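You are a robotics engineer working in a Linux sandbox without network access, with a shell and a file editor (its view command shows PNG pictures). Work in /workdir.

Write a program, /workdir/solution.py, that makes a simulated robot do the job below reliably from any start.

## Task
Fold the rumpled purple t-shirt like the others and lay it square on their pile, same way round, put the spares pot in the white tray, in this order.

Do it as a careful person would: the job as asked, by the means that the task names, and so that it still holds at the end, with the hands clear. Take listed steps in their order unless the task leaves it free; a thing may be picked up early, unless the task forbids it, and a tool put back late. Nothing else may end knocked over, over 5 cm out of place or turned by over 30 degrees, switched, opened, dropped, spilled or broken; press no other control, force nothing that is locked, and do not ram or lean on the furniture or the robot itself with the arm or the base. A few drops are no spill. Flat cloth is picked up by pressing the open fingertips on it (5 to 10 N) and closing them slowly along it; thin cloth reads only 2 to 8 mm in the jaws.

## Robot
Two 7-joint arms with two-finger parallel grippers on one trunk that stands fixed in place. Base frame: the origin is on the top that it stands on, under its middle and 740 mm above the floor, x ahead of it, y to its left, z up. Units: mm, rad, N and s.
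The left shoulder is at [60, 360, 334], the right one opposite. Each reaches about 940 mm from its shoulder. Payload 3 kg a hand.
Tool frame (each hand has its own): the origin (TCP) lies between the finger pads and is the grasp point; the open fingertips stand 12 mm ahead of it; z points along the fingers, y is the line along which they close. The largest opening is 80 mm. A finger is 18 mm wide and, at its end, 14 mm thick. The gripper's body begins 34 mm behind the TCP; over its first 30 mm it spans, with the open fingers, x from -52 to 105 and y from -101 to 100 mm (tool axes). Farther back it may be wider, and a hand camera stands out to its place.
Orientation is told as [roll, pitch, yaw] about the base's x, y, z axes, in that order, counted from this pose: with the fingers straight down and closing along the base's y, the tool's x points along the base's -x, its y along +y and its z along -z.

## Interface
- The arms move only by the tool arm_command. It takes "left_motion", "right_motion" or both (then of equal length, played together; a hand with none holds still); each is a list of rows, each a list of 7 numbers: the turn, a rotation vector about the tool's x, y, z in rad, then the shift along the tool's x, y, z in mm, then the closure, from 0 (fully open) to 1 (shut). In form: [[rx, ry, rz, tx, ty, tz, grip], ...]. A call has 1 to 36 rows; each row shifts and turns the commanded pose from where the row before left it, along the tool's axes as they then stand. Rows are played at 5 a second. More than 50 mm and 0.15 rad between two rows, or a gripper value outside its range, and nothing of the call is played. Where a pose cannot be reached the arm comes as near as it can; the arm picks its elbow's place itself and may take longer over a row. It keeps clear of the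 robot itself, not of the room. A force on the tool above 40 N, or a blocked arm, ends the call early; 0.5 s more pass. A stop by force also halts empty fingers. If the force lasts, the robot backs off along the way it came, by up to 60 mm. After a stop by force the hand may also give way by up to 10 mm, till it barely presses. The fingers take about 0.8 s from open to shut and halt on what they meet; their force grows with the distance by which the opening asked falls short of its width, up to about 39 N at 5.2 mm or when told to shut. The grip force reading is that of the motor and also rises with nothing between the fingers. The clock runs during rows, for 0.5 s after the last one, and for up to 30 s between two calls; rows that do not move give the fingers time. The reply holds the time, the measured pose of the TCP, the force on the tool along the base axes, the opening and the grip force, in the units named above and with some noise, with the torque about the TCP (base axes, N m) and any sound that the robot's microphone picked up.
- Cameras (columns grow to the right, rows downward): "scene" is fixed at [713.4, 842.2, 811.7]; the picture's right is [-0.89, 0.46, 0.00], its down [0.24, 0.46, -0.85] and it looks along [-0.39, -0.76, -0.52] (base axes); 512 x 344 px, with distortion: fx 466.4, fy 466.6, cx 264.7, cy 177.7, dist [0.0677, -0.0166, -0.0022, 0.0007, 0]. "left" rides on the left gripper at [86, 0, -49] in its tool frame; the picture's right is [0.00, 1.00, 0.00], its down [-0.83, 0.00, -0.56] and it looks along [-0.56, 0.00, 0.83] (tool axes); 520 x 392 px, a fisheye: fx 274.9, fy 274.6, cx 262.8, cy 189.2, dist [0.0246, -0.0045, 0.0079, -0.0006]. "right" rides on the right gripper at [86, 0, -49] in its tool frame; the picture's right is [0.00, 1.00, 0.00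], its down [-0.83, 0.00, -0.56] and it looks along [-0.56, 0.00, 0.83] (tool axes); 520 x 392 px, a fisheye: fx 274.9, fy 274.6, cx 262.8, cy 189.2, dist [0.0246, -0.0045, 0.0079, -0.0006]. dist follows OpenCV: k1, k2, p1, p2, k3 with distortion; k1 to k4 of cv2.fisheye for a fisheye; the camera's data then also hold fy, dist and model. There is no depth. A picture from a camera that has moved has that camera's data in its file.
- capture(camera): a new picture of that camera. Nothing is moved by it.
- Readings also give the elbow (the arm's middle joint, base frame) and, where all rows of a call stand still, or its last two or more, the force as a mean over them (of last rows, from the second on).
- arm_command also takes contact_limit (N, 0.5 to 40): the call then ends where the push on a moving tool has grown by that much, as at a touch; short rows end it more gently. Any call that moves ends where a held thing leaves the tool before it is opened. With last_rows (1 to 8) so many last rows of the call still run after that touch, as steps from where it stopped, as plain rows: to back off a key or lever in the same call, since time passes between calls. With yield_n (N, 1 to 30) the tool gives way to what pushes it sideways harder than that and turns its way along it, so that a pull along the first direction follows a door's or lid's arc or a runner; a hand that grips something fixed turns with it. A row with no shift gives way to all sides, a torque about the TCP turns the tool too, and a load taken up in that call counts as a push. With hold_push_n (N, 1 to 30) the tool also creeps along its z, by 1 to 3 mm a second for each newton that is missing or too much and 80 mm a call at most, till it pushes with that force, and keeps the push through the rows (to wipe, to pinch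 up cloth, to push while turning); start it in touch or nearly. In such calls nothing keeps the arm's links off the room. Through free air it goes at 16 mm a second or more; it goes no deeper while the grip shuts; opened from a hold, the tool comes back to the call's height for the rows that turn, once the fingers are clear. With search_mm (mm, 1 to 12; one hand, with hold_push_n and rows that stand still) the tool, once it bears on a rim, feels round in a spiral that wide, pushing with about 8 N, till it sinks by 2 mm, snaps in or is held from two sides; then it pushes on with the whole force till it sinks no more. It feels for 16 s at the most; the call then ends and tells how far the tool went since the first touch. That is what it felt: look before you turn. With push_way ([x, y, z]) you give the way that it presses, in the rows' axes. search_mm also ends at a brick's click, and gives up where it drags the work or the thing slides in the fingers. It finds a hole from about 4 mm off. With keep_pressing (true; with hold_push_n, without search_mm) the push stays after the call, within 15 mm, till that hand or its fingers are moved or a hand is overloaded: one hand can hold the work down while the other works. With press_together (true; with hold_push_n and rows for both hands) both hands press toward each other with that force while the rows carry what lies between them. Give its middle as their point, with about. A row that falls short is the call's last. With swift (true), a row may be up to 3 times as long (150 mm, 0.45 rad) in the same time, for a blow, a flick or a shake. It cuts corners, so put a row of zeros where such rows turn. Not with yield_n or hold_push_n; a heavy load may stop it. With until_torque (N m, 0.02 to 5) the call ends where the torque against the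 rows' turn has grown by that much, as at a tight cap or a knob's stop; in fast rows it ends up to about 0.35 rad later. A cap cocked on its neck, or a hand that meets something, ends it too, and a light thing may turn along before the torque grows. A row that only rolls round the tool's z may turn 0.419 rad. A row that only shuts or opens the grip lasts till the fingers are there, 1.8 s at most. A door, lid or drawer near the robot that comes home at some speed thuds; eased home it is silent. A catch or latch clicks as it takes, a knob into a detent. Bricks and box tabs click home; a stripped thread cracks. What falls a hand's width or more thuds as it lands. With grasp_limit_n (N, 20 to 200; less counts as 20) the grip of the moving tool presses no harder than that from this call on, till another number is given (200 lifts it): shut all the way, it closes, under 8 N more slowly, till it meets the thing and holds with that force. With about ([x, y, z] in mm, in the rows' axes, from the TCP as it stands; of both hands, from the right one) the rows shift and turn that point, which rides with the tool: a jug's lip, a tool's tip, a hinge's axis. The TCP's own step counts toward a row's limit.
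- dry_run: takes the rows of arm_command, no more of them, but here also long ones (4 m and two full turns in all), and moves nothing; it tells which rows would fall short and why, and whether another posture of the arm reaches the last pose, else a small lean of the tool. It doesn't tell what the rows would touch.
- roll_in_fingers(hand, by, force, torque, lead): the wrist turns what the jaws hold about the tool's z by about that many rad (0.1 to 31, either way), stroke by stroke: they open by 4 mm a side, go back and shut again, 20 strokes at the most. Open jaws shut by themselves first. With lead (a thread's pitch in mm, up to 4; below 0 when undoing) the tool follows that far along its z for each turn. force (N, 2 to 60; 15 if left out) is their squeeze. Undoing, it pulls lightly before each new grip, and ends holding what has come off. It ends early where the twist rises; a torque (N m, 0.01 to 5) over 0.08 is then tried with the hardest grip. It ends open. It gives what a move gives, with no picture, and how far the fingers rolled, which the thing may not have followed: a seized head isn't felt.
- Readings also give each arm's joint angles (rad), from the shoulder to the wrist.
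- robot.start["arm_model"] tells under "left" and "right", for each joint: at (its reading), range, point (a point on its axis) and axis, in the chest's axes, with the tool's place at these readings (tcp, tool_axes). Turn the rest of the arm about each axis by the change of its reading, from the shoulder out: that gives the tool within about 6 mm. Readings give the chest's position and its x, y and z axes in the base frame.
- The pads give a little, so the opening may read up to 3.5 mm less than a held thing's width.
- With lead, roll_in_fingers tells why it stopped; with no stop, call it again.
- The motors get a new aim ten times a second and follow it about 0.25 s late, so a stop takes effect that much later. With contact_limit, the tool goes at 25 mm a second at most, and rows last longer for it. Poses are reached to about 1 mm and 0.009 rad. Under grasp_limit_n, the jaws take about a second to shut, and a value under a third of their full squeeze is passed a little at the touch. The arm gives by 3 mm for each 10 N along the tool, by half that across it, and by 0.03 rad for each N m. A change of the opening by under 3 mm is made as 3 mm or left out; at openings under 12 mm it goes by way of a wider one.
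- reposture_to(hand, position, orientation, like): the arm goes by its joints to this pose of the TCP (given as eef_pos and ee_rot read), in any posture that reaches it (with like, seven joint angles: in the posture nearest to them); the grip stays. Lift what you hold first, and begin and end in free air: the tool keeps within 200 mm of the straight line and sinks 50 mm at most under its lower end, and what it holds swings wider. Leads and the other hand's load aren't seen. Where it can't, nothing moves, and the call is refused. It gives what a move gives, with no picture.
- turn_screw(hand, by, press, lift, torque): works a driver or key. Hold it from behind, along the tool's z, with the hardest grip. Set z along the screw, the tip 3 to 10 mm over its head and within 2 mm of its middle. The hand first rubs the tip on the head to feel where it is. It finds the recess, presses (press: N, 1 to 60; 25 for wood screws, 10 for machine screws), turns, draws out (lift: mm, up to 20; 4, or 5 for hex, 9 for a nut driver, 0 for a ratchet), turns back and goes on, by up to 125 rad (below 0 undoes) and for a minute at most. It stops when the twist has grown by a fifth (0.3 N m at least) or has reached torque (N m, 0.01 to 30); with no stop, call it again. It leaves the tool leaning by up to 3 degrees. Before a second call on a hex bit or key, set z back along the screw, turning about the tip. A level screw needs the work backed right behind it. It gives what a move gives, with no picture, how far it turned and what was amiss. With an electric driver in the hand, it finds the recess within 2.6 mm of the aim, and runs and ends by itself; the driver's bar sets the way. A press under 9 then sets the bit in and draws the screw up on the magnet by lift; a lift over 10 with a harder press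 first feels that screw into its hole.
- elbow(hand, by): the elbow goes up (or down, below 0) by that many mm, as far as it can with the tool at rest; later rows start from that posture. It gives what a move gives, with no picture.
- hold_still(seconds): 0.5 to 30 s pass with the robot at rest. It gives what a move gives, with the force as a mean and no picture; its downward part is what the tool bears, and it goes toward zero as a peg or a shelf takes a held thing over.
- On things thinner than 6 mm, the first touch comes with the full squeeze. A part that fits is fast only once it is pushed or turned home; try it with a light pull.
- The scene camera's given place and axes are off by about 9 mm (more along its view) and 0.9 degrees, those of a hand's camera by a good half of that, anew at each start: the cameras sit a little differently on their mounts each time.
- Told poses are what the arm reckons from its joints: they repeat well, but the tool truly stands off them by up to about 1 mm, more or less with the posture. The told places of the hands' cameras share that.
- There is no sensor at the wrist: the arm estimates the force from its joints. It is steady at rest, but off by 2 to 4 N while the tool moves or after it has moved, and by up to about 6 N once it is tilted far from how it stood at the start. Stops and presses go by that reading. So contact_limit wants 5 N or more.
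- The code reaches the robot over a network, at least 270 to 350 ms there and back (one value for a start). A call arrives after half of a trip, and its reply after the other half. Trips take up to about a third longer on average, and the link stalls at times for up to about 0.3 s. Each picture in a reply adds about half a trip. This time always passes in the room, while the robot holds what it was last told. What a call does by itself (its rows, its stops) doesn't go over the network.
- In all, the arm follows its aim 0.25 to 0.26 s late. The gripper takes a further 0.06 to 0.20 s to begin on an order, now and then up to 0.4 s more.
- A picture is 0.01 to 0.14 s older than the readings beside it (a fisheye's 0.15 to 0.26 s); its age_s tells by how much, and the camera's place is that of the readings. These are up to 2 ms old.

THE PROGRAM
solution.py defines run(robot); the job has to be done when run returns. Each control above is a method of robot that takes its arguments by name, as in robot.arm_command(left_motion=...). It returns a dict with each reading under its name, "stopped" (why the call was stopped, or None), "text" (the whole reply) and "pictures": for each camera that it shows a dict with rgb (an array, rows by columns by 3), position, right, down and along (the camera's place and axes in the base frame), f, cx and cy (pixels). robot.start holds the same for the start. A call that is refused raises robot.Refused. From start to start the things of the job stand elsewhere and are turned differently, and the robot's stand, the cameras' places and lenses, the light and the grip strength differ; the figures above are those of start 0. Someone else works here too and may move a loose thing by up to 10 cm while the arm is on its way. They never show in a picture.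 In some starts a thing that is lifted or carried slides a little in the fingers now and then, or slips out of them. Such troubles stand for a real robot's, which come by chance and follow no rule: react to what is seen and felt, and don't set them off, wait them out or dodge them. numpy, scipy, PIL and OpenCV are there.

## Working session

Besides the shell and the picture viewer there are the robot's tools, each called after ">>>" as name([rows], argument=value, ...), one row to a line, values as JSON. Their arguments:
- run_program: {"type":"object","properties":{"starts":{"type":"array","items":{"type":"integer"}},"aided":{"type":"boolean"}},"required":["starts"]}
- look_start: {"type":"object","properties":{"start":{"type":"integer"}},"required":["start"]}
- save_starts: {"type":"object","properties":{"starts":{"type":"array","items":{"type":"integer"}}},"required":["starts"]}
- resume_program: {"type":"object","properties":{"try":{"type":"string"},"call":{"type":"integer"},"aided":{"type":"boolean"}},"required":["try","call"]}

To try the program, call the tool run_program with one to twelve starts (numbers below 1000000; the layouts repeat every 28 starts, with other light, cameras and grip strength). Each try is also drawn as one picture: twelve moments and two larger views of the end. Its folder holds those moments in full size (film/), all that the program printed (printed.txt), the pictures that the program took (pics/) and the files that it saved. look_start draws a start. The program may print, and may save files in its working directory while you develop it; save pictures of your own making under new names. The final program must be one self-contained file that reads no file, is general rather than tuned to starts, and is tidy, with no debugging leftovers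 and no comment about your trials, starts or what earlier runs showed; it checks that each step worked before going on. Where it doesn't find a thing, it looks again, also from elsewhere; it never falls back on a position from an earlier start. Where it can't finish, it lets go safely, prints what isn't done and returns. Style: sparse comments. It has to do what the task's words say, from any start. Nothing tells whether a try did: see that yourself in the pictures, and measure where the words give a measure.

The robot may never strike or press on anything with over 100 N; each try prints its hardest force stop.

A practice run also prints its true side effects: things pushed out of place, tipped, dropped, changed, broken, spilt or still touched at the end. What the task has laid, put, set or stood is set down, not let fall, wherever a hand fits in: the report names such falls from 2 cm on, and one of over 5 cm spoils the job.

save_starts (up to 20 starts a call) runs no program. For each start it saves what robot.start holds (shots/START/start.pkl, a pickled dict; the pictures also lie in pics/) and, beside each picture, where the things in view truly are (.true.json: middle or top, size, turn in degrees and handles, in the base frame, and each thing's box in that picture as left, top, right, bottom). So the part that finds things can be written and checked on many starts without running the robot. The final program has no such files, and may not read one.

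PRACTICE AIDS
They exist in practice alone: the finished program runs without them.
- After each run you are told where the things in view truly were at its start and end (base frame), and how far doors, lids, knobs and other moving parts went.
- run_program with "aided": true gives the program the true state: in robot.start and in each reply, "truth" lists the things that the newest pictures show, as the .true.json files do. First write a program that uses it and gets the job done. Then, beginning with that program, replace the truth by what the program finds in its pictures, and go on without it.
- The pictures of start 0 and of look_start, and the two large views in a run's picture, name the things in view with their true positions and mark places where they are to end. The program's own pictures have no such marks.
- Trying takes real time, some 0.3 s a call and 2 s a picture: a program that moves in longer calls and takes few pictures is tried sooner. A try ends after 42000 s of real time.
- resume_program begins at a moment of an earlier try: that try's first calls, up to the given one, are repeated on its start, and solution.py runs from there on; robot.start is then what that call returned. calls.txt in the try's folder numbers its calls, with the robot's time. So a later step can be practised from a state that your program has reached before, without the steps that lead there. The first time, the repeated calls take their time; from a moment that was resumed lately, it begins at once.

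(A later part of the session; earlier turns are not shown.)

```bash
cd /workdir && cat dev/tail_dry2.py; cat dev/sub.py; ls runs | tail -30; cat runs/111_start236/log.txt | tail -40
```

```text
def run(robot):
    arms = Arms(robot)
    B = robot.start["truth"][0]["centre"][1] < -60
    far, near = ("right", "left") if B else ("left", "right")
    arms.go({hand: ([max(arms.place(hand)[0], 400), arms.place(hand)[1], 350], None, AJAR) for hand in HANDS})
    for nl, ns, nl2, ft, fs in ((-12, .5, 0, 6, 0), (-12, .5, 5, 0, 0), (-12, .5, -4, 6, .3), (-15, .5, 0, 6, 0)) if B else ((-12, .5, 0, 6, 0.3), (-12, 0.3, -12, 6, .3), (-12, .3, -4, 6, .3)):
        def both(share, z, dx=0, gap=0):
            strip = Frame((330 + dx, -312 if B else 5), heading(84))
            start, across = {near: -42, far: -25}, {near: -86 + 22, far: 72 - gap}
            k = np.clip(share * 1.6 - .1, 0, 1)
            posture = {near: leaning(-strip.V, nl + k * (nl2 - nl)), far: turn([*strip.V, 0], ft * (1 - k)) @ leaning(strip.V, 30)}
            goal = 2 * (378 - FOLDED_LENGTH) - 8
            return {hand: (strip.at(u + share * (goal - 2 * u), across[hand], z), posture[hand], None) for hand, u in start.items()}
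        try:
            arms.settle(far, [560, SHOULDER[far][1] * 0.7 - (150 if B else 0), 250], tool(0, 20))
            for hand in ("right", "left"):
                p, Q, _ = both(0.25, 100)[hand]
                arms.settle(hand, p + ([120, -70, 60] if hand == far else 0), Q, swing=fs if hand == far else ns)
        except Setback as e:
            log("CAND", nl, ns, nl2, ft, fs, e)
            continue
        for dx, gap in ((0, 0), (-12, 0), (-24, 0), (0, 10), (0, 20), (0, 30)):
            path = arms.path([both(*a, dx, gap) for a in ((0.15, 60), (0, 45), (0, 18), (0.05, 50), (0.25, 100), (0.52, 128), (0.83, 95), (1, 48), (1, 90))], 27)
            r = robot.dry_run(**{h + "_motion": rows_between([arms.aim[h]] + [at[h] for at in path]) for h in HANDS})
            log("CAND", nl, ns, nl2, ft, fs, "dx", dx, "gap", gap, len(path), r["text"][:420].replace("\n", " | "))
"""sub.py run_start 'code' [old=>new ...] : solution.py = main.py with substitutions, plus a tail."""
import sys,subprocess
subprocess.run(['python3','mktail.py',sys.argv[1],sys.argv[2]]); s=open('main.py').read()
for a in sys.argv[3:]:
    o,n=a.split('=>'); assert s.count(o)>=1,o; s=s.replace(o,n)
compile(s,'s','exec'); open('../solution.py','w').write(s+open('tail.py').read())
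097_start222
097_start223
097_start224
097_start226
097_start227
098_start218
099_start221
100_start221
101_start221
102_start221
103_start221
104_start221
105_start221
106_start218
107_start221
108_start221
109_start221
110_start228
110_start229
110_start230
110_start231
110_start232
110_start233
110_start234
110_start235
110_start236
110_start237
110_start238
110_start239
111_start236
survey edge 472.0 pile [279.31, 483.69] [1.0, 0.03] side 386.69 end 371.69 pot None mount {'left': [2.83366420788384, 2.5960835072262376, 1.5919473555250807, 0.0011284655278670681, -0.0024327449465734244, -0.006539798471460535], 'right': [3.2287132011738837, 3.096038012297313, -0.8225296780107948, 0.008502337099143716, -0.003713294331538757, 0.0015505007787741166]}
  l settle t=144.5 [405.0, 148.7, 341.5] q [0.3, -0.1, 0.1, 2.1, 0.2, 1.7, 0.4] dev 0.12 None
  l n=1 t=145.6 [405.1, 148.8, 341.3] off [0.2, 0.11, 0.01] w 46.2 F [0.5, 0.0, 0.2] q [0.3, -0.1, 0.1, 2.1, 0.2, 1.7, 0.4]
   look left []
strip [328.68, -5.29] 82.17 hem -58.59 -59.99 top 386.66 sides [(-58, 68), (-73, 73), (-78, 75), (-81, 80), (-77, 78), (-86, 88), (-84, 82)]
hem grips {'right': np.float64(-48.63935940238322), 'left': np.float64(60.0012945381268)} {'left': np.float64(-26.121424996191955), 'right': np.float64(-39.03465334406406)}
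  r settle t=149.3 [288.3, 59.0, 99.3] q [0.6, 0.3, 0.5, 2.4, -0.0, 0.5, 1.2] dev 0.05 None
  l settle t=154.5 [537.0, -19.7, 159.8] q [0.6, 0.7, 0.1, 1.5, 0.2, 1.4, -2.7] dev 0.06 None
  l n=10 t=158.5 [388.2, -11.1, 52.1] off [3.64, 28.25, 7.1] w 43.2 F [-0.6, 0.8, 1.5] q [1.6, 0.8, -0.9, 2.0, 0.9, 1.3, -3.1]
  r n=10 t=158.5 [279.9, -7.5, 52.4] off [4.72, 29.83, 7.4] w 42.9 F [-0.8, 0.2, 0.9] q [0.4, 0.3, 0.5, 2.6, 0.0, 0.4, 1.0]
   TEXT out of reach ['left hand out of reach, approached as far as the arm can: row 9 (row 9: the arm would meet the other arm; short by 11.0 mm and 0.0 rad)', 'right hand out of reach, approached as far as the arm can: row 9 (row 9: the arm would meet the other arm; short by 11.0 mm and 0.0 rad)']
  l n=3 t=159.7 [388.2, -12.9, 52.0] off [3.64, 26.45, 7.0] w 43.2 F [-0.1, 0.1, 2.4] q [1.6, 0.8, -0.9, 2.0, 0.9, 1.3, -3.1]
  r n=3 t=159.7 [278.8, -10.2, 52.4] off [3.62, 27.13, 7.4] w 42.9 F [-1.4, -1.1, 0.4] q [0.4, 0.3, 0.5, 2.6, 0.0, 0.4, 1.0]
   TEXT stopped in row 2 (left hand): the arm was blocked (arm near the other arm); the commanded pose is now the measured one ['stops so far: 1', 'stopped in row 2 (left hand): the arm was blocked (arm near the other arm); the commanded pose is now the measured one']
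Traceback (most recent call last):
  File "solution.py", line 1180, in run
    job.fold_in_half()
    ~~~~~~~~~~~~~~~~^^
  File "solution.py", line 905, in fold_in_half
    arms.go(both(0.15, 60, 0.45), both(0, 45), step=27)
    ~~~~~~~^^^^^^^^^^^^^^^^^^^^^^^^^^^^^^^^^^^^^^^^^^^^
  File "solution.py", line 547, in go
    raise Blocked(f"a move ended early ({ended})")
<run_path>.Blocked: a move ended early (stopped in row 2 (left hand): the arm was blocked (arm near the other arm); the commanded pose is now the measured one)
```

```bash
cd /workdir && sed -n 1,160p dev/main.py
```

```text
"""Folds the rumpled t-shirt, lays it on the pile, then puts the spares pot in the white tray.

The shirt is hung from a sleeve, spread face down by one side, folded in three lengthwise and in
half across, and turned over on to the pile. Lengths are in mm, angles in degrees.
"""
import re
from contextlib import suppress
from itertools import combinations

import cv2
import numpy as np
from numpy.linalg import norm
from scipy.ndimage import gaussian_filter1d
from scipy.optimize import least_squares
from scipy.spatial.transform import Rotation as Rot
from scipy.stats import skew

HANDS = ("left", "right")
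SHOULDER = {"left": np.array([60.0, 360.0, 334.0]), "right": np.array([60.0, -360.0, 334.0])}
POST = np.zeros(3)
FINGERS_DOWN = np.diag([-1.0, 1.0, -1.0])
CAMERA_PLACE, CAMERA_TILT = np.array([86.0, 0.0, -49.0]), 34.0
HAND_SPHERES = np.array([[0, -75, -60, 27], [0, -35, -60, 27], [0, 35, -60, 27], [0, 75, -60, 27],
                         [0, -45, -8, 14], [0, 45, -8, 14], [-36, 0, -55, 18], [88, 0, -50, 20],
                         [0, 0, -130, 46], [0, 0, -210, 52]], float)
GRID_X, GRID_Y = np.arange(-60.0, 640.0), np.arange(-860.0, 740.0)
UP = np.array([0.0, 0.0, 1.0])
AJAR, SHUT = 0.4, 1.0

SHIRT_LENGTH, SHIRT_HALF_WIDTH = 411.0, 140.0
PLEATED = 430.0  # a shorter diagonal from the neck to the hem shows a pleat across the back
SLEEVE_TIP = (-80.0, 240.0)  # from the neck, along and across the shirt
FOLDED_LENGTH, FOLDED_WIDTH, PILE_TOP = 227.0, 187.0, 41.0
STRIP_WIDTH = 165.0  # narrower than the pile, as the side folds open a little while the packet hangs
TAPER = 12.0  # by which the strip is narrower at the hem, so that this stays hidden under the chest
SLIP = 14.0  # by which the packet's collar half grows when the fingers gather its fold
INSET = (22.0, 30.0)  # of the left and the right hand from the packet's sides
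POT_MIDDLE, POT_GRIP, GRIP_OVER_RIM = 17.0, 25.0, 39.0
TRAY_HALF = np.array([65.0, 50.0])


def log(*a):  #D
    with open("log.txt", "a") as f:  #D
        print(*[np.round(x, 2).tolist() if isinstance(x, (np.ndarray, float)) else x for x in a], file=f)  #D
#D
#D
class Setback(Exception):
    """A step did not work."""


class Blocked(Setback):
    """A move fell short."""


class Missed(Setback):
    """A grasp came up empty and disturbed nothing, so the step can be repeated."""


# ---------------------------------------------------------------- geometry

def unit(v):
    return np.asarray(v, float) / norm(v)


def heading(angle):
    return np.array([np.cos(np.radians(angle)), np.sin(np.radians(angle))])


def bearing(v):
    return np.degrees(np.arctan2(v[1], v[0]))


def farthest(points, direction):
    return points[np.argmax(points @ direction)]


def turn(axis, angle):
    return Rot.from_rotvec(np.radians(angle) * np.asarray(axis, float)).as_matrix()


def tool(yaw=0.0, pitch=0.0, roll=0.0):
    """Turned about the vertical, then with the wrist leant to +x (pitch) and to -y (roll)."""
    return Rot.from_euler("zyx", [yaw, pitch, roll], degrees=True).as_matrix() @ FINGERS_DOWN


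def pointing(fingers, camera_side=UP, spin=0.0):
    z = unit(fingers)
    x = unit(camera_side - z * (z @ camera_side))
    return np.stack([x, np.cross(z, x), z], 1) @ turn(UP, spin)


def leaning(way, lean):
    """Fingers down, with the camera and the wrist's lean toward a level direction."""
    way = np.array([*way, 0.0])
    return turn(np.cross(UP, way), lean) @ pointing(-UP, way)


def overhead(camera, tilt=0.0):
    Q = tool(0, CAMERA_TILT + tilt)
    return np.asarray(camera, float) - Q @ CAMERA_PLACE, Q, AJAR


def wrist_room(hand, p, Q):
    """How much farther the wrist is from the shoulder than in the fully bent arm."""
    joint = p - 210 * Q[:, 2] - SHOULDER[hand]
    to_elbow = 320 * UP + 0.3 * joint * [1, 1, 0] - joint
    return norm(joint + 88 * unit(to_elbow - Q[:, 2] * (to_elbow @ Q[:, 2]))) - 212


def within_reach(hand, p, yaw, pitch, room=15):
    """The pose, moved and leant as far as needed for the arm to be neither too bent nor too straight."""
    aside = p[1] - SHOULDER[hand][1]
    p = np.array([max(p[0], SHOULDER[hand][0] + np.sqrt(max(0.0, 188 ** 2 - aside ** 2))), p[1], p[2]])
    while wrist_room(hand, p, tool(yaw, pitch)) < room and pitch < 45:
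        pitch += 1
    while wrist_room(hand, p, tool(yaw, pitch)) > 470 and pitch > 0:
        pitch -= 1
    p[2] = max(p[2], pitch - 2)
    return p, tool(yaw, pitch)


def outstretched(p, fingers, spin=0.0):
    """A pose of the left hand, with the fingers turned away from the shoulder as far as the arm's length demands."""
    for share in np.linspace(0, 0.3, 16):
        Q = pointing(unit(fingers) + share * unit(p - SHOULDER["left"]), spin=spin)
        if wrist_room("left", p, Q) < 485:
            break
    return p, Q


def approaches(hand, p, leans):
    """A hand's leaning postures at p, those best in reach and clearest of the post and the right arm's base first."""
    def merit(azimuth, lean):
        Q = turn(UP, azimuth) @ tool(0, lean)
        centres, radii = p + HAND_SPHERES[:, :3] @ Q.T, HAND_SPHERES[:, 3]
        post = norm((centres - POST)[:, :2], axis=1) - radii - np.where(centres[:, 2] < 130, 62, 22)
        base = norm((centres - SHOULDER["right"])[:, :2], axis=1) - radii - np.where(centres[:, 2] < 45, 90, 70)
        room = wrist_room(hand, p, Q)
        return min(post.min(), base.min(), room, 470 - room, 50) - 0.1 * abs(azimuth) - 3 * lean, Q
    rated = [merit(azimuth, lean) for azimuth in range(-90, 91, 10) for lean in leans]
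    return [Q for _, Q in sorted(rated, key=lambda pair: -pair[0])]


def joints_for(model, p, Q, guess):
    """Joint angles near a guess, above all in the third joint, for a pose in the chest's frame."""
    def error(q):
        place, rotation = np.array(model["tcp"], float), np.array(model["tool_axes"], float).T
        for point, axis, angle in reversed(list(zip(model["point"], model["axis"], q - model["at"]))):
            R = Rot.from_rotvec(angle * unit(axis)).as_matrix()
            place, rotation = point + R @ (place - point), R @ rotation
        return np.r_[place - p, 300 * Rot.from_matrix(rotation @ Q.T).as_rotvec(), (q - guess) * [3, 1, 9, 1, 1, 1, 1]]
    low, high = (np.array(model["range"]) + [0.05, -0.05]).T
    return least_squares(error, np.clip(guess, low + 0.01, high - 0.01), bounds=(low, high), max_nfev=30).x


def rows_between(poses):
    return [[float(x) for x in (*Rot.from_matrix(R.T @ Q).as_rotvec(), *(R.T @ (q - p)), closure)]
            for (p, R, _), (q, Q, closure) in zip(poses, poses[1:])]
```

```bash
cd /workdir && sed -n 465,800p solution.py
```

```text
# ---------------------------------------------------------------- moving

class Arms:
    def __init__(self, robot):
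        self.robot, self.reply = robot, robot.start
        self.aim = {hand: self.measured(hand, 0.0) for hand in HANDS}
        self.mount = {hand: np.zeros(6) for hand in HANDS}

    def measured(self, hand, closure):
        rotation = Rot.from_euler("xyz", self.reply[hand + "_ee_rot"]).as_matrix() @ FINGERS_DOWN
        return np.array(self.reply[hand + "_eef_pos"], float), rotation, closure

    def place(self, hand):
        return self.aim[hand][0]

    def width(self, hand):
        return self.reply[hand + "_width"]

    def holds(self, hand):
        return self.aim[hand][2] == SHUT and self.width(hand) > 1.2

    def look(self, hand):
        reply = self.robot.capture(camera=hand)
        return remounted(reply["pictures"][hand], self.mount[hand])

    def path(self, ways, step):
        at = {hand: self.aim[hand] for hand in HANDS if any(hand in way for way in ways)}
        path = []
        for way in ways:
            legs, rows = {}, way.get("rows", 1)
            for hand, (p, R, g) in at.items():
                goal = (*way.get(hand, ()), None, None, None)
                q, Q, c = (old if new is None else new for old, new in zip((p, R, g), goal))
                twist = Rot.from_matrix(R.T @ Q).as_rotvec()
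                legs[hand] = p, q - p, R, twist, c, g - c
                rows = max(rows, int(np.ceil(max(norm(q - p) / step, norm(twist) / 0.13))))
            for t in np.linspace(0, 1, rows + 1)[1:]:
                at = {hand: (p + t * shift, R @ Rot.from_rotvec(t * twist).as_matrix(), c + (1 - t) * back)
                      for hand, (p, shift, R, twist, c, back) in legs.items()}
                path.append(at)
        return path

    def go(self, *ways, step=45.0, **options):
        """Moves through ways, each {hand: (place, rotation, closure), "rows": least number of rows}.

        Parts that are None or left out stay. Returns whether a contact_limit ended the move.
        """
        path, resumes_left = self.path(ways, step) if any(ways) else [], 3
        while path:
            part, path, motions = path[:36], path[36:], {}
            held = [hand for hand in part[0] if self.holds(hand) and all(at[hand][2] == SHUT for at in part)]
            for hand in part[0]:
                motions[hand + "_motion"] = rows_between([self.aim[hand]] + [at[hand] for at in part])
            self.reply = self.robot.arm_command(**motions, **options)
            ended = self.reply["stopped"] or ("out of reach" in self.reply["text"] and "out of reach")
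            for hand, goal in part[-1].items():
                actual = self.measured(hand, goal[2])
                drifted = abs(goal[0][2]) > 30 and norm(actual[0] - goal[0]) > 2.5
                self.aim[hand] = actual if ended or drifted else goal
            if not all(self.holds(hand) for hand in held) or "held thing left" in (self.reply["stopped"] or ""):
                raise Setback("what was held slipped from the fingers")
            if self.reply["stopped"] and "contact_limit" in options:
                return True
            row = self.row_to_resume(len(part))
            if row and resumes_left:
                resumes_left -= 1
                self.aim.update({hand: self.measured(hand, goal[2]) for hand, goal in part[row - 1].items()})
                path = self.path([part[row - 1]], 15) + part[row:] + path
            elif self.reply["stopped"] or any(norm(self.place(hand) - at[0]) > 25 for hand, at in part[-1].items()):
                raise Blocked(f"a move ended early ({ended})")
        return False

    def row_to_resume(self, rows):
        """Where to go on after a passing jolt on the table top, or after a row that fell only just short."""
        jolt = re.search(r"row (\d+) \((\w+) hand\): the force on the tool passed", self.reply["stopped"] or "")
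        if jolt and 0 < self.place(jolt[2])[2] < 32 and norm(self.reply[jolt[2] + "_force"]) < 15:
            return int(jolt[1])
        near = re.search(r"row (\d+): [^;]*; short by ([\d.]+) mm", self.reply["text"])
        if near and int(near[1]) < rows and float(near[2]) < 20 and not self.reply["stopped"]:
            return int(near[1]) + 1

    def reaches(self, hand, places, Q):
        rows = rows_between([self.aim[hand]] + [(p, Q, self.aim[hand][2]) for p in places])
        return "every row is in reach" in self.robot.dry_run(**{hand + "_motion": rows})["text"]

    def settle(self, hand, p, Q, closure=None, swing=0.0):
        """Goes by the joints to a pose, with the wrist unwound and the elbow up or swung outward."""
        side, p = 1 if hand == "left" else -1, np.asarray(p, float)
        base = -side * np.arctan2(*(p - 210 * Q[:, 2] - SHOULDER[hand])[1::-1])
        roll = side * np.arctan2(-Q[0, 1], Q[1, 1])
        guess = [base - swing, swing / 2, swing, 2.1, -swing / 2, 1.3, base + roll - 2 * np.pi * (roll > 1.8)]
        like = joints_for(self.robot.start["arm_model"][hand], p - self.robot.start["chest position"], Q, guess)
        try:
            self.reply = self.robot.reposture_to(
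                hand=hand, position=[float(x) for x in p], like=[float(x) for x in like],
                orientation=[float(x) for x in Rot.from_matrix(Q @ FINGERS_DOWN).as_euler("xyz")])
        except self.robot.Refused as refusal:
            raise Setback(f"a pose is out of reach ({refusal})") from None
        if self.reply["stopped"]:
            self.aim[hand] = self.measured(hand, self.aim[hand][2])
            raise Setback(f"a move ended early ({self.reply['stopped']})")
        self.aim[hand] = p, Q, self.aim[hand][2]
        if closure is not None and closure != self.aim[hand][2]:
            self.go({hand: (None, None, closure)})

    def pinch(self, spots, inward, z=12.3, slide=0.0):
        """Presses the open fingertips on the cloth and closes them; an empty hand tries again farther in."""
        ajar = {hand: self.aim[hand][2] for hand in spots}
        empty = list(spots)
        for deeper in (0, 7, 14):
            def level(height, rows):
                return {"rows": rows, **{hand: ([*(spots[hand] + deeper * inward), height],) for hand in empty}}
            try:
                self.go(level(42, 1), level(21, 2), level(z, 3),
                        {"rows": 6 if slide else 3,
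                         **{hand: ([*(spots[hand] + (deeper + slide) * inward), z], None, SHUT) for hand in empty}})
            except Blocked:
                pass
            empty = [hand for hand in spots if not 2 < self.width(hand) < 16]
            if not empty:
                return
            self.go({hand: (self.place(hand) + 10 * UP, None, ajar[hand]) for hand in empty}, level(50, 2))
        self.go({hand: (None, None, ajar[hand]) for hand in spots},
                {hand: ([*spot, 130],) for hand, spot in spots.items()})
        raise Missed("the fingers caught no cloth")

    def release(self, away):
        """Opens the fingers and slips them off the cloth, each hand along its level direction."""
        def step(along, up, closure):
            return {hand: (self.place(hand) + [*(along * way), up], None, closure) for hand, way in away.items()}
        self.go(step(0, 2, 0.85), step(10, 9, 0.78), step(20, 22, 0.65), step(24, 38, 0.5))


# ---------------------------------------------------------------- the job

class Job:
    def __init__(self, robot):
        self.arms = Arms(robot)
        self.pile = self.heart = self.edge = self.side = self.end = self.axis = self.collar = None
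        self.wary = True

    def at(self, x, y, z):
        """A place given from the table's front edge and from the pile's end of the free stretch."""
        return np.array([self.edge + x, self.end + y, z], float)

    def search(self, hand, find, spots, what):
        for spot in spots:
            with suppress(Setback):
                self.arms.settle(hand, *overhead(spot))
            found = find(self.arms.look(hand))
            if found is not None:
                return found
        raise Setback(f"{what} was not found")

    def shirt_outline(self, y, z, short=0):
        spots = [self.at(-111, y, 430), self.at(-90, y - 60, 470), self.at(-140, y + 40, 470)]
        return self.search("left", lambda pic: find_shirt(pic, self.side - short, z), spots, "the shirt")

    def survey(self):
        """Calibrates the hands' cameras and measures the pile, the table's edge and the free stretch."""
        arms = self.arms
        arms.go({hand: ([max(arms.place(hand)[0], 400), arms.place(hand)[1], 350], None, AJAR) for hand in HANDS},
                {"left": overhead([370, 200, 470], 6), "right": overhead([370, -300, 480], 6)})
        pics = {hand: [arms.look(hand)] for hand in HANDS}
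        heart = find_heart(pics["left"][0])
        if heart is None:
            heart = self.search("left", find_heart, [[350, y, 450] for y in (450, 250, 50)], "the pile")
        y = heart[1]
        for left, right in ((([480, y - 150, 300], tool(-165, 5)), ([480, y - 765, 300], tool(165, 5))),
                            (([440, y - 20, 300], tool(-80, 25, 10)), ([440, y - 785, 300], tool(80, 25, -5))),
                            (overhead([heart[0] + 50, y, 400]), overhead([360, y - 740, 420]))):
            with suppress(Blocked):
                arms.go({"left": left, "right": right})
            for hand in HANDS:
                pics[hand].append(arms.look(hand))
        for hand in HANDS:
            arms.mount[hand] = calibrate(pics[hand])
            pics[hand] = [remounted(pic, arms.mount[hand]) for pic in pics[hand]]
        edges = [edge for edge in map(find_edge, pics["left"] + pics["right"]) if edge is not None]
        if not edges:
            edges = [self.search("left", find_edge, [[380, y - k, 400] for k in (100, 300)], "the table's edge")]
        self.edge = np.median(np.concatenate(edges)[:, 0])
        self.measure_pile(heart)
        self.side = self.pile.origin[1] - 97
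        tray, pot = find_tray(pics["right"][-1]), find_pot(pics["right"][-1])
        things = [tray.at(u, v)[1] for u in (-62, 62) for v in (-47, 47)] if tray else []
        things += [pot[1] + 19] if pot is not None and pot[0] > 150 else []
        self.end = self.side - np.clip(self.side - 460 - max(things, default=self.side), 5, 15)

    def measure_pile(self, near):
        def find(pic):
            heart, pile = find_heart(pic), find_pile(pic)
            if heart is not None and self.pile and norm(heart - self.heart) < 6:
                return self.pile, self.heart
            return pile and (pile[0], heart)
        spots = [[near[0] + x, near[1] + y, z] for x, y, z in ((50, 0, 400), (80, -40, 470), (20, 40, 470))]
        self.pile, self.heart = self.search("left", find, spots, "the pile")

    def hang(self):
        """Lifts the shirt by a sleeve, so that the opposite corner of the hem hangs lowest."""
        arms = self.arms
        arms.settle("right", self.at(89, -705, 280), tool(90, 20, 30), 0.0)
        spots = [self.at(-101, -260, 430), self.at(-81, -420, 380), self.at(-141, -160, 430)]
        corner, inward = self.search("left", lambda pic: find_cuff(find_shirt(pic, self.side)), spots, "a sleeve")[0]
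        Q = pointing(-UP, np.array([*inward, 0]) * (1 if inward[1] > 0 else -1))
        arms.go({"left": ([*(corner + 14 * inward), 170], Q)})
        outline = find_shirt(arms.look("left"), self.side)
        cuff = find_cuff(outline)
        if cuff and norm(cuff[0][0] - corner) < 30:
            corner, inward = cuff[0]
        elif outline is None or norm(farthest(outline, -inward) - corner) > 15:
            raise Missed("the sleeve is not where it was")
        spot = corner + 14 * inward
        arms.go({"left": ([*spot, 90],)})
        arms.pinch({"left": spot}, inward)
        top = np.array([self.edge - 81, max(self.end - 340, -100), 660])
        arms.go({"left": ([*spot, 150],)}, {"left": (top, tool(-90, 0, -30))})

    def take_hem(self):
        arms, top, lines = self.arms, self.arms.place("left"), []
        for azimuth, lean, away, z in ((55, 60, 180, 190), (0, 70, 130, 204), (27, 65, 170, 196)):
            place = [*(top[:2] + away * heading(azimuth - 90)), z]
            arms.go({"right": (place, turn(UP, azimuth) @ tool(90, 0, lean), 0.0)})
            lines.append(lowest_ray(arms.look("right")))
            corner, doubt = min(map(crossing, combinations(lines, 2)), key=lambda c: c[1], default=(top, np.inf))
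            if doubt < 4:
                break
        if doubt > 8 or norm((corner - top)[:2]) > 110:
            raise Missed("the shirt's lowest corner was not found")
        if not 440 < top[2] - corner[2] < 560:
            raise Setback("the shirt does not hang by its diagonal")
        grip = corner + 16 * UP
        arms.go({"right": (grip - [0, 70, 0], tool(90, 0, 90))}, {"right": (grip,), "rows": 3},
                {"right": (None, None, SHUT)})
        if not arms.holds("right"):
            arms.go({"right": (None, None, 0.0)}, {"right": (grip + [40, -150, 30], tool(90, 0, 70))})
            raise Missed("the hem was missed")

    def lay_diagonal(self):
        """Lays the shirt down between the hands, which leaves the other sleeve on the far side."""
        arms = self.arms
        half = norm(arms.place("left") - arms.place("right")) / 2 - 4
        start = (arms.place("left") + arms.place("right")) / 2
        slant = half * np.array([0, *heading(15)])
        ways = []
        for t in np.linspace(0, 1, 5)[1:]:
            middle = start + t * (self.at(-41, -445, 330) + slant - start)
            line = half * np.array([0, *heading(90 - 75 * t)])
            ways.append({"left": (middle + line, tool(-90, 30 * t, -30 * (1 - t))),
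                         "right": (middle - line, tool(90, 30 * t, 90 * (1 - t)))})
        arms.go(*ways)
        arms.go({hand: (arms.place(hand) - 60 * UP,) for hand in HANDS},
                {hand: within_reach(hand, arms.place(hand) - [150, 0, 190], yaw, 30)
                 for hand, yaw in zip(HANDS, (-90, 90))},
                {"left": within_reach("left", self.at(-241, -220, 130), -90, 30),
                 "right": within_reach("right", self.at(-251, -445, 80), 90, 25)}, step=40)
        arms.go({"left": (None, None, AJAR)}, {"left": (arms.place("left") + [60, 0, 100],)})

    def take_sleeve(self):
        arms = self.arms
        for spot in (self.at(-101, -255, 420), self.at(-60, -230, 330)):
            arms.go({"left": overhead(spot)})
            cuff = find_cuff(find_shirt(arms.look("left"), self.side))
            if cuff:
                break
        else:
            raise Setback("the second sleeve does not show")
        corner, inward = cuff[1]
        arms.go({"left": ([*(corner + 17 * inward), 100], tool(-90))})
        arms.pinch({"left": corner + 17 * inward}, inward)

    def spread(self):
        """Hangs the shirt by one side, draws it over the edge on to the table and folds that side in."""
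        arms = self.arms

        def both(xl, zl, xr, zr, pitch_l=30, pitch_r=20, yl=-83):
            return {"left": within_reach("left", self.at(xl, yl, zl), -90, pitch_l),
                    "right": within_reach("right", self.at(xr, -405, zr), 90, pitch_r)}
        arms.go({"left": ([*arms.place("left")[:2], 120],)},
                both(-21, 560, -21, 453), both(80, 530, 90, 423), both(89, 227, 104, 120))
        arms.go(both(-221, 227, -168, 120), both(-225, 135, -207, 34, 30, 20), step=35)
        arms.go(both(-174, 125, -201, 33, 25, 25, -90), both(-108, 82, -190, 31, 25, 25, -101),
                both(-62, 27, -179, 23, 15, 25, -108), step=25)
        arms.release({hand: heading(-10) for hand in HANDS})
        arms.go({"left": (arms.place("left") + 80 * UP,), "right": (self.at(-110, -440, 130),)})
        arms.settle("right", self.at(-1, -620, 220), tool(90, 10))

    def measure_shirt(self):
        """The spread shirt's frame, the far corner of its hem, and where the far fold is to run at hem and chest."""
        outline = self.shirt_outline(-223, 4)
        hem = farthest(outline, heading(-50))
        along = 85.0
        for _ in range(3):
            neck = Frame(farthest(outline, heading(along - 12)), heading(along)).at(-4, -52)
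            along = bearing(neck - hem) - bearing((SHIRT_LENGTH, SHIRT_HALF_WIDTH))
        shirt = Frame(neck, heading(along))
        u, v = shirt.of(outline)
        if abs(norm(neck - hem) - np.hypot(SHIRT_LENGTH, SHIRT_HALF_WIDTH)) > 35 or abs(v.min() + 92) > 35:
            raise Setback("the shirt did not spread out flat")
        hem_fold, fold = (min(v[np.abs(u + k) < 25].min() + STRIP_WIDTH, 88) for k in (370, 80))
        return shirt, hem, hem_fold - TAPER, max(fold, 77)

    def draw_out(self, shirt):
        """Pulls the collar end along and strokes the hem the other way, which opens a pleat across the back."""
        arms, parked, by = self.arms, self.arms.aim["right"], np.clip(self.end - shirt.origin[1], 0, 25)
        spot, back = shirt.at(-35, 35), Frame(shirt.at(-345, -25), shirt.U)
        arms.go({"left": ([*spot, 110], leaning(-shirt.V, -20), 0.62),
                 "right": (back.at(0, 0, 80), leaning(shirt.V, 25), 0.62)})
        with suppress(Setback):
            arms.pinch({"left": spot}, -shirt.U, 15)
            arms.go({"right": (back.at(0, 0, 26),)}, {"right": (back.at(0, 0, 15),), "rows": 3})
            arms.go({"left": (arms.place("left") + [*(by * shirt.U), 8],), "right": (back.at(-22, 0, 15),), "rows": 6})
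        arms.go({"right": (arms.place("right") + 70 * UP,), "rows": 3})
        p = arms.place("left")
        arms.go({"left": (p + [*(7 * shirt.U), -4], None, 0.62), "rows": 3},
                {"left": (p + 70 * UP,)}, {"right": parked})

    def take_tip(self, tip):
        """Grips the cuff that hangs over the table's edge near a guessed corner, and returns where."""
        arms, way = self.arms, unit([-0.7, -0.7, 0])
        steep, side, level = map(pointing, ([-0.5, -0.7, -0.4], [-0.35, -0.9, -0.25], [-0.5, -0.85, -0.1]))
        for bite in (12, 18, 24):
            lines = []
            for offset, Q in (([121, 60, 125], steep), ([90, 10, 5], side), ([52, 28, 12], level)):
                arms.go({"left": (tip + offset, Q)})
                lines.append(tip_ray(arms.look("left"), tip))
            seen, doubt = crossing(lines)
            if doubt > 6 or abs(seen[0] - tip[0]) > 25:
                eye, sight = lines[1]
                seen = eye + sight * (tip[0] - eye[0]) / sight[0]
            grip = seen + [0, -14, bite]
            arms.go({"left": (grip - 70 * way, level)}, {"left": outstretched(grip + 3 * way, way), "rows": 4},
                    {"left": (None, None, SHUT)})
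            if arms.holds("left"):
                return grip
            arms.go({"left": (None, None, 0.0)}, {"left": (grip - 70 * way, level)}, {"left": (tip + [125, 30, 5],)})
```

```bash
cd /workdir && sed -n 800,1123p solution.py
```

```text
            arms.go({"left": (None, None, 0.0)}, {"left": (grip - 70 * way, level)}, {"left": (tip + [125, 30, 5],)})
        raise Setback("the hanging sleeve was missed")

    def fold_far_side(self):
        """Takes the sleeve that hangs over the table's edge and the hem's corner, and folds them in."""
        arms = self.arms
        shirt, hem, hem_fold, fold = self.measure_shirt()
        if norm(shirt.origin - hem) < PLEATED:
            self.draw_out(shirt)
            shirt, hem, hem_fold, fold = self.measure_shirt()
        flat = shirt.at(*SLEEVE_TIP)
        tip = np.array([self.edge + 9, flat[1], self.edge + 3 - flat[0]])
        corner = hem + 11 * shirt.U - 5 * shirt.V
        corner[0] = min(corner[0], self.edge - 2)
        arms.go({"left": ([tip[0] + 121, tip[1] + 85, 200], tool(40, 20), 0.0),
                 "right": ([*corner, 90], tool(90), 0.62)})
        grip = self.take_tip(tip)
        try:
            arms.pinch({"right": corner}, unit(shirt.U - shirt.V))
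        except Missed:
            raise Setback("the hem's corner was missed") from None
        corner = arms.place("right")[:2]
        goal = shirt.at(-399, 2 * hem_fold + 35 - shirt.of(corner)[1])

        def arc(angle, aside, higher=0):
            down, out = (-grip[2] - 12) * heading(angle)
            return np.array([self.edge + 3 + out, grip[1] + aside, higher - down])
        u, v = shirt.of(np.array([self.edge + 4 - grip[2], grip[1]]))
        v, last = 2 * fold + 25 - v, [-0.31, -0.85, -0.42]

        def hem_at(share, z, pitch=0):
            return within_reach("right", np.array([*(corner + share * (goal - corner)), z]), 90, pitch, 60)
        arms.go({"left": outstretched(arc(10, 0), [-0.7, -0.7, 0]), "right": hem_at(0, 21)},
                {"left": outstretched(arc(40, 0), [-0.6, -0.8, 0], 25)},
                {"left": outstretched(arc(85, 0), [-0.5, -0.85, -0.1], 65)},
                {"left": (arc(130, 3), pointing([-0.3, -0.9, -0.3], spin=110)), "right": hem_at(0.05, 27)},
                {"left": (arc(170, 14, 10), pointing(last, spin=155)), "right": hem_at(0.23, 38)},
                {"left": (shirt.at(u, 98, 124), pointing(last, spin=180)), "right": hem_at(0.47, 46)},
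                {"left": (shirt.at(u, 49 + v / 2, 114), pointing(last, spin=198)), "right": hem_at(0.73, 41, -8)},
                {"left": (shirt.at(u, v, 82), pointing(last, spin=215)), "right": hem_at(1, 26, -15)},
                step=35)
        arms.go({"left": (None, None, 0.5)}, {"left": (arms.place("left") - 50 * unit(last),)})
        arms.release({"right": -shirt.V})
        arms.go({"left": (self.at(-31, -88, 220), pointing(last, spin=170), AJAR),
                 "right": (self.at(-41, -500, 140), tool(70, 10))})
        arms.settle("right", self.at(-21, -660, 220), tool(20, 10))

    def fold_in_half(self):
        """Takes the hem with both hands and lays it on the shoulders."""
        arms = self.arms
        outline = self.shirt_outline(-223, 8)
        strip = Frame((0, 0), heading(90))
        for _ in range(3):
            u, v = strip.of(outline)
            bands = [(u > u.min() + 30) & (u < u.min() + 90), (u > u.max() - 120) & (u < u.max() - 60)]
            low, high = (strip.at(u[band].mean(), (v[band].min() + v[band].max()) / 2) for band in bands)
            strip = Frame(low, high - low)
        u, v = strip.of(outline)
        hem, top = u[np.abs(v) < 10].min(), u.max()
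        if abs(top - hem - SHIRT_LENGTH) > 45 or not 130 < np.ptp(v) < 235:
            raise Setback("the shirt's sides are not folded in")
        self.axis, self.collar = strip.U, strip.at(top, 0)
        far, near = sorted(HANDS, key=lambda hand: norm(SHOULDER[hand][:2] - strip.at(top / 2, 0)))
        sides = v[(u > hem + 12) & (u < hem + 40)]
        across = {near: sides.min() + np.interp(np.ptp(sides), (146, 154), (12, 20)), far: sides.max() - 15}
        across[near] += np.clip(SHOULDER[far][0] + 210 - strip.at(hem, across[near])[0], 0, 18)
        across[far] += np.clip(across[near] + 130 - across[far], 0, 7)
        start = {hand: max(u[np.abs(v - across[hand]) < 6].min() + 15, hem + 7) for hand in HANDS}

        def both(share, z, closure=None, outward=0):
            goal = 2 * (top - FOLDED_LENGTH) - 8
            posture = {near: leaning(-strip.V, np.interp(share, (0.05, 0.7), (-12, 2))), far: leaning(strip.V, 30)}
            return {hand: (strip.at(u + share * (goal - 2 * u), across[hand] + outward, z), posture[hand], closure)
                    for hand, u in start.items()}
        above = both(0.25, 100)
        arms.settle(near, *above[near], swing=0.5)
        arms.settle(far, above[far][0] + [140, -70, 60], above[far][1])
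        arms.go(both(0.15, 60, 0.45), both(0, 45), step=27)
        try:
            arms.pinch({hand: strip.at(start[hand], across[hand]) for hand in HANDS}, strip.U, 15.5)
            arms.go(both(0.05, 50), both(0.25, 100), both(0.52, 128), both(0.83, 95), both(1, 48), step=27)
            arms.go({hand: (None, None, 0.45) for hand in HANDS}, both(1, 90, outward=15))
        finally:
            if not any(arms.holds(hand) for hand in HANDS):
                arms.go({far: (arms.place(far) + [130, 0, 50],), near: (self.at(-140, -220, 110),)},
                        {hand: (self.at(60 if hand == far else -110, y, 140),) for hand, y in zip(HANDS, (-110, -410))})

    def measure_packet(self):
        """The folded shirt's frame, from the middle of its fold, and its outline in that frame."""
        outline = self.shirt_outline(-160, 12, 15)
        packet = Frame(outline.mean(0), self.axis)
        u, v = packet.of(outline)
        sides = v[u < u.min() + 50]
        middle = (sides.min() + sides.max()) / 2
        packet = Frame(packet.at(u[np.abs(v - middle) < 60].min(), middle), self.axis)
        u, v = packet.of(outline)
        return packet, u, v

    def lay_on_pile(self):
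        """Lifts the packet by its fold, lets it hang straight and lays it down the other way up, collar first."""
        arms, parked = self.arms, self.at(50, -400, 170)
        arms.settle("right", parked, leaning(Frame((0, 0), self.axis).V, 35), 0.3)
        self.measure_pile(self.heart)
        packet, u, v = self.measure_packet()
        length, spread = packet.of(self.collar)[0] + SLIP, max(np.ptp(v[u < 50]) / 2 - np.mean(INSET), 58)
        if abs(length - FOLDED_LENGTH) > 35 or not 170 < np.ptp(u) < 260 or not 140 < np.ptp(v) < 235:
            raise Setback("the shirt did not fold in half")
        aside = (INSET[0] - INSET[1]) / 2
        bite = {hand: u[np.abs(v - aside - k * spread) < 10].min() + 6 for hand, k in zip(HANDS, (-1, 1))}
        middle, lead = (bite["left"] + bite["right"]) / 2, bite["left"] - bite["right"]
        pile, level = self.pile, PILE_TOP + length
        reach = norm(packet.origin - SHOULDER["left"][:2])
        left_lean, right_lean = np.interp(reach, (330, 540), (-10, 9)), np.interp(reach, (420, 540), (36, 31))

        def pair(centre, along, pitch=0, lead=0, slope=0, lean=40, closure=None):
            """Both hands on the fold, the left leading along cloth that slopes from the vertical."""
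            f = Frame((0, 0), along)
            P = turn(np.cross(UP, [*f.U, 0]), pitch)
            up, ahead = lead / 2 * heading(slope)
            centre, apart = centre + f.at(0, aside, 0), f.at(ahead, -spread, up)
            return {"left": (centre + apart, P @ leaning(-f.V, left_lean), closure),
                    "right": (centre - apart, P @ leaning(f.V, lean), closure)}
        over = pair(packet.at(middle, 0, 70), packet.U, -8, lead, 90, right_lean, AJAR)
        arms.settle("left", over["left"][0] + [40, 0, 70], over["left"][1])
        arms.settle("left", *over["left"])
        try:
            arms.go(over)
            arms.pinch({hand: over[hand][0][:2] for hand in HANDS}, packet.U, 16.5, 22)
        except (Blocked, Missed) as setback:
            if any(arms.holds(hand) for hand in HANDS):
                raise
            arms.go({"right": (parked,)}, {"left": (over["left"][0] + [40, 0, 70],)})
            raise Missed(setback) from None
        rise, hanging = 0.0, Frame(pile.at(122, 255), heading(5))
        arms.go(pair(packet.at(middle + 30, 0, 50), packet.U, 0, lead, 90),
                pair(packet.at(55, 0, 150) + [40, 0, 0], heading(75)),
                pair(pile.at(135, 265, level + 6), heading(55), 10, rise))
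        arms.go(pair(hanging.at(0, 0, level + 35), hanging.U, 10, rise), {"rows": 4})
        corner = find_corner(arms.look("left"), hanging, level + 35 - 190)
        short = 0 if corner is None else spread + np.mean(INSET) + 5 - corner
        rise += np.clip(0.5 * (short - np.clip(short, -3, 3)), -10, 10)

        def laying(share, height, pitch, slope, lean, closure=None):
            centre = pile.at((share - 0.5) * length, 0, PILE_TOP + height * length)
            return pair(centre, pile.U, pitch, rise, slope, lean, closure)
        arms.go(pair(pile.at(52, 85, level + 35), pile.U, 35, rise), laying(0.38, 1.11, 50, 0, 38),
                laying(0.11, 1.02, 60, 0, 38))
        arms.go(laying(0.11, 0.87, 60, 0, 38), laying(0.25, 0.74, 55, 10, 38), laying(0.53, 0.49, 48, 30, 38),
                laying(0.76, 0.28, 42, 50, 40), laying(0.885, 0.13, 38, 80, 40))
        arms.go({hand: (None, None, 0.55) for hand in HANDS}, laying(1.06, 0.3, 35, 80, 45),
                {"right": (pile.at(152, 285, 220),), "left": (pile.at(162, -35, 220), tool(-70, 35))})

    def check_pile(self):
        self.arms.settle("right", *overhead(self.at(-111, -640, 420)))

        def find(pic):
            pile = find_pile(pic, PILE_TOP + 18)
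            return pile and (*pile, find_print(pic, PILE_TOP + 18).mean(0))
        spots = [self.pile.at(u, v, z) for u, v, z in ((65, 0, 410), (100, 40, 470))]
        pile, length, width, heart = self.search("left", find, spots, "the finished pile")
        size = np.array([length - FOLDED_LENGTH, width - FOLDED_WIDTH])
        if norm(pile.origin - self.pile.origin) > 20 or pile.U @ self.pile.U < 0.98 or np.abs(size).max() > 25:
            raise Setback("it does not lie square on the pile")
        if abs(pile.of(heart)[1]) > 25:
            raise Setback("its collar is not in the middle")

    def fold_shirt(self):
        """A missed grasp is repeated; after any other setback on the table, the folding starts afresh once."""
        def perform(*steps):
            for step in steps:
                for _ in range(2):
                    with suppress(Missed):
                        step()
                        break
                else:
                    step()
        folding = (self.hang, self.take_hem, self.lay_diagonal, self.take_sleeve, self.spread, self.fold_far_side,
                   self.fold_in_half)
        try:
            perform(*folding)
        except Setback as setback:
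            print(f"Starting the shirt afresh, because {setback}.")
            self.let_go()
            perform(*folding)
        perform(self.lay_on_pile, self.check_pile)

    def look_for(self, find, what):
        spots = [(-111, -640, 420), (-171, -520, 480), (-171, -780, 480), (-91, -760, 380)]
        return self.search("right", find, [self.at(*spot) for spot in spots], what)

    def take_pot(self, hand, pot, tray):
        """Grips the pot, looking again on the way as it may be moved. Returns the height of the grip."""
        arms, obstacle = self.arms, SHOULDER["right"] if hand == "right" else POST

        def grip_at(place, Q):
            fingers = tray.of(place + np.linspace(-45, 45, 7)[:, None] * Q[:2, 1])
            clear = (np.abs(fingers).T - TRAY_HALF).max(1).min() > 18
            return np.array([*place, POT_GRIP if clear else GRIP_OVER_RIM])
        for _ in range(4):
            grip = np.array([*pot, POT_GRIP])
            nearer = grip + 5 * unit((obstacle - grip) * [1, 1, 0])
            choices = approaches(hand, grip, (38, 44))[:16] + approaches(hand, grip, (50,))[:8]
            reachable = (Q for Q in choices if arms.reaches(hand, [grip - 110 * Q[:, 2], grip, nearer], Q))
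            Q = next(reachable, choices[16])
            ready = grip - 110 * Q[:, 2] + 15 * UP
            if hand == "right":
                arms.settle(hand, ready, Q, 0.0)
            else:
                arms.go({hand: (ready, Q, 0.3)})
            seen = find_pot(arms.look(hand))
            if seen is None:
                raise Missed("the pot is not where it was")
            moved, pot = norm(seen - pot), seen
            if moved < 15:
                break
        arms.go({hand: (grip_at(pot, Q) - 55 * Q[:, 2],)})
        seen = find_pot(arms.look(hand))
        if seen is None or norm(seen - pot) > 12:
            raise Missed("the pot is not where it was")
        if arms.go({hand: (grip_at(seen, Q),), "rows": 4}, contact_limit=10):
            raise Missed("something is in the way of the pot")
        arms.go({hand: (None, None, SHUT)}, {"rows": 2}, grasp_limit_n=20)
        if not 28 < arms.width(hand) < 42:
            raise Missed("the pot was missed")
        return arms.place(hand)[2]

    def carry_pot(self, hand, tray):
        """Takes the pot low over the table, round the right arm's base, to above the tray."""
        start, Q0, _ = self.arms.aim[hand]
        goal = tray.at(0, 0, start[2] + 36)
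        base, Q1 = SHOULDER["right"], approaches(hand, goal, (38,))[0]
        (r0, a0), (r1, a1) = ((norm((p - base)[:2]), bearing(p - base)) for p in (start, goal))
        twist, ways = Rot.from_matrix(Q0.T @ Q1).as_rotvec(), []
        for t in np.linspace(0, 1, 9):
            radius = max(r0 + t * (r1 - r0), min(235, r0 + 400 * t, r1 + 400 * (1 - t)))
            place = base[:2] + radius * heading(a0 + t * (a1 - a0))
            z = np.interp(norm(place - tray.origin), (180, 230), (goal[2], start[2] + 14))
            ways.append({hand: ([*place, z], Q0 @ Rot.from_rotvec(t * twist).as_matrix())})
        self.arms.go(*ways, step=25)
        return ways

    def set_pot_down(self, hand, z, leeway=np.inf):
        """Lowers the pot till it stands and lets go, unless it meets something more than the leeway above z."""
        arms = self.arms
        p = arms.place(hand)
        if arms.go({hand: ([*p[:2], z - 2],), "rows": 6}, contact_limit=6) and arms.place(hand)[2] > z + leeway:
            arms.go({hand: (p,)})
            return False
        self.leave_pot(hand)
        return True

    def leave_pot(self, hand):
        """Opens the fingers and takes them up and forward, which keeps the elbow off the wall."""
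        arms = self.arms
        arms.go({hand: (None, None, np.clip(1 - (arms.width(hand) + 11) / 80, 0, AJAR))}, {"rows": 2})
        p, Q, _ = arms.aim[hand]
        with suppress(Blocked):
            arms.go({hand: (p - 15 * Q[:, 2] + 25 * UP,), "rows": 3}, {hand: (p - 35 * Q[:, 2] + 45 * UP,)},
                    {hand: (p - 90 * Q[:, 2] + [80, 0, 70],)})

    def move_pot(self, hand, pot, tray):
        """One attempt. If the tray seems to have gone meanwhile, the pot is first taken back."""
        arms, height = self.arms, POT_GRIP
        try:
            height = self.take_pot(hand, pot, tray)
            ways = self.carry_pot(hand, tray)
            if self.wary and not find_tray(arms.look(hand), tray) or not self.set_pot_down(hand, height + 4, 10):
                self.wary = False
                arms.go(*ways[::-1], step=25)
                self.set_pot_down(hand, height)
        except Setback as setback:
            if isinstance(setback, Blocked) and arms.holds(hand):
                self.set_pot_down(hand, height)
            else:
                self.leave_pot(hand)

    def stow_pot(self):
        arms, tray = self.arms, None
        for tries_left in range(5, -1, -1):
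            tray = self.look_for(lambda pic: find_tray(pic) or tray and find_tray(pic, tray), "the tray")
            pot = self.look_for(find_pot, "the pot")
            arms.settle("right", *overhead(tray.at(0, 0, 330)))
            tray = find_tray(arms.look("right")) or tray
            if (np.abs(tray.of(pot)) < TRAY_HALF - 26).all():
                return
            if not tries_left:
                raise Setback("the pot could not be carried over")
            if pot[0] < 25 and pot[1] > -150:  # only the left hand fits in beside the post
                arms.settle("right", *overhead(self.at(-60, -800, 420)))
                arms.settle("left", *overhead([330, -120, 420]), swing=0.5)
                self.move_pot("left", pot, tray)
                arms.settle("left", *overhead(self.at(-111, -100, 420)))
            else:
                self.move_pot("right", pot, tray)

    def let_go(self):
        """Lowers what is held, opens the fingers and takes the hands up and apart."""
        arms = self.arms
        high = {hand: arms.place(hand) for hand in HANDS if arms.holds(hand) and arms.place(hand)[2] > 120}
        with suppress(Setback):
            arms.go({hand: ([min(x, self.edge - 120), y, 120],) for hand, (x, y, _) in high.items()}, contact_limit=12)
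        for hand in sorted(HANDS, key=lambda hand: -arms.place(hand)[0]):
            p, Q, _ = arms.aim[hand]
            clear = np.array([self.edge + 135, p[1] + 30, p[2]]) if p[2] < 0 else p - 25 * Q[:, 2]
            with suppress(Setback):
                arms.go({hand: (p + 10 * UP, None, AJAR)}, {hand: (clear + 10 * UP,)},
                        {hand: ([*clear[:2], max(clear[2] + 10, 90)],)})
            with suppress(Setback):
                arms.settle(hand, *overhead(self.at(-90, 40 if hand == "left" else -640, 450)))


def run(robot):
    job = Job(robot)
    try:
        job.survey()
    except Setback as setback:
        print(f"Not done: neither the shirt nor the pot, because {setback}.")
        return
    for task, name in ((job.fold_shirt, "folding the shirt on to the pile"), (job.stow_pot, "stowing the pot")):
        try:
            task()
        except Setback as setback:
            print(f"Not done: {name}, because {setback}.")
            job.let_go()
```

```bash
cd /workdir && sed -n 163,176p dev/main.py; ls runs/111_start236 runs/111_start236/pics runs/111_start236/film; cat runs/110_start236/printed.txt; sed -n 52,70p runs/110_start236/calls.txt; cat dev/mktail.py; for s in 235 237; do echo == $s; tail -45 runs/110_start$s/calls.txt | cut -c1-150; done
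```

```text
    def __init__(self, origin, along):
        self.origin, self.U = np.asarray(origin, float), unit(along)
        self.V = np.array([self.U[1], -self.U[0]])

    def at(self, u, v, *z):
        return np.array([*(self.origin + u * self.U + v * self.V), *z])

    def of(self, points):
        return (points - self.origin) @ self.U, (points - self.origin) @ self.V


# ---------------------------------------------------------------- cameras

runs/111_start236:
calls.txt
film
film.png
log.txt
pics
printed.txt
solution.py

runs/111_start236/film:
00_0s.png
01_14s.png
02_30s.png
03_49s.png
04_63s.png
05_76s.png
06_85s.png
07_97s.png
08_112s.png
09_132s.png
10_149s.png
11_160s.png

runs/111_start236/pics:
080_left.json
080_left.png
Starting the shirt afresh, because a move ended early (out of reach).
Not done: folding the shirt on to the pile, because a sleeve was not found.
52 119.7 s arm_command
53 123.8 s arm_command
54 131.8 s arm_command
55 133.7 s arm_command
56 135.3 s arm_command
57 137.7 s arm_command
58 139.7 s reposture_to
59 144.5 s reposture_to
60 144.9 s capture
61 148.1 s reposture_to
62 153.4 s reposture_to
63 157.3 s arm_command
64 158.4 s arm_command
65 159.4 s arm_command
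66 160.5 s arm_command
67 162.1 s arm_command
68 163.7 s arm_command
69 168.7 s reposture_to
70 170.2 s arm_command
"""mktail.py run_start 'code' : a tail that rebuilds the Job from a try's log and runs code."""
import sys,re
t=open('/workdir/runs/%s/log.txt'%sys.argv[1]).read()
g=re.search(r"survey edge (\S+) pile (\[.*?\]) (\[.*?\]) side (\S+) end (\S+) pot .* mount (.*)",t).groups()
heart=re.findall(r"   pile (\[.*?\])",t)[0]; ax=re.search(r"strip (\[.*?\]) (\S+) hem \S+ \S+ top (\S+)",t)
open('/workdir/dev/tail.py','w').write(f'''

def run(robot):
    job = Job(robot); arms = job.arms
    job.edge, job.pile, job.side, job.end, job.heart = {g[0]}, Frame({g[1]}, {g[2]}), {g[3]}, {g[4]}, np.array({heart})
    arms.mount = {{h: np.array(m) for h, m in {g[5]}.items()}}
    {"job.axis = heading(%s); job.collar = Frame(%s, job.axis).at(%s, 0)"%(ax[2],ax[1],ax[3]) if ax else "pass"}
    for h in HANDS:
        w = arms.width(h); arms.aim[h] = (*arms.aim[h][:2], SHUT if w < 12 else 1 - w / 80)
    log("survey edge", job.edge, "pile", job.pile.origin, job.pile.U, "side", job.side, "end", job.end, "pot", None, "mount", {g[5]})
    def peek(*cams):
        for c in cams:
            r = robot.capture(camera=c)
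        log("   PEEK", [(t.get("own_corners"), t.get("neck"), t.get("corners"), t.get("top_z")) for t in r.get("truth") or [] if t["name"] == "purple t-shirt"])
    job.peek = peek
    try:
{chr(10).join("        "+l for l in sys.argv[2].split(chr(10)))}
    except Exception:
        import traceback
        log(traceback.format_exc()[-900:])
''')
== 235
87 234.1 s reposture_to
88 235.3 s arm_command
89 235.8 s capture
90 237.4 s reposture_to
91 237.8 s capture
92 240.1 s reposture_to
93 240.4 s capture
94 243.1 s reposture_to
95 243.5 s capture
96 244.8 s dry_run
97 247.0 s reposture_to
98 248.3 s arm_command
99 248.7 s capture
100 250.1 s arm_command
101 250.4 s capture
102 253.6 s arm_command
103 257.3 s arm_command
104 259.4 s arm_command
105 261.3 s arm_command
106 264.3 s arm_command
107 266.3 s reposture_to
108 266.7 s capture
109 268.7 s reposture_to
110 269.1 s capture
111 271.1 s reposture_to
112 271.5 s capture
113 272.8 s dry_run
114 274.8 s reposture_to
115 276.2 s arm_command
116 276.5 s capture
117 278.1 s arm_command
118 278.5 s capture
119 281.6 s arm_command
120 285.5 s arm_command
121 288.5 s arm_command
122 288.9 s capture
123 292.0 s arm_command
124 293.6 s arm_command
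125 295.8 s arm_command
126 297.4 s reposture_to
127 297.8 s capture
128 299.9 s reposture_to
129 300.3 s capture
130 302.2 s reposture_to
131 302.6 s capture
== 237
86 231.1 s arm_command
87 233.9 s reposture_to
88 235.2 s arm_command
89 235.6 s capture
90 237.4 s reposture_to
91 237.8 s capture
92 239.9 s reposture_to
93 240.3 s capture
94 242.0 s reposture_to
95 242.3 s capture
96 244.2 s dry_run
97 244.6 s dry_run
98 244.9 s dry_run
99 245.2 s dry_run
100 245.7 s dry_run
101 246.0 s dry_run
102 246.3 s dry_run
103 246.7 s dry_run
104 247.1 s dry_run
105 247.5 s dry_run
106 247.9 s dry_run
107 248.4 s dry_run
108 248.7 s dry_run
109 249.1 s dry_run
110 250.9 s reposture_to
111 252.4 s arm_command
112 252.8 s capture
113 254.3 s arm_command
114 254.7 s capture
115 257.2 s arm_command
116 258.4 s arm_command
117 259.4 s arm_command
118 260.6 s arm_command
119 264.1 s arm_command
120 267.8 s arm_command
121 268.2 s capture
122 271.2 s arm_command
123 272.9 s arm_command
124 275.1 s arm_command
125 276.9 s reposture_to
126 277.2 s capture
127 279.6 s reposture_to
128 280.2 s capture
129 281.9 s reposture_to
130 282.3 s capture
```

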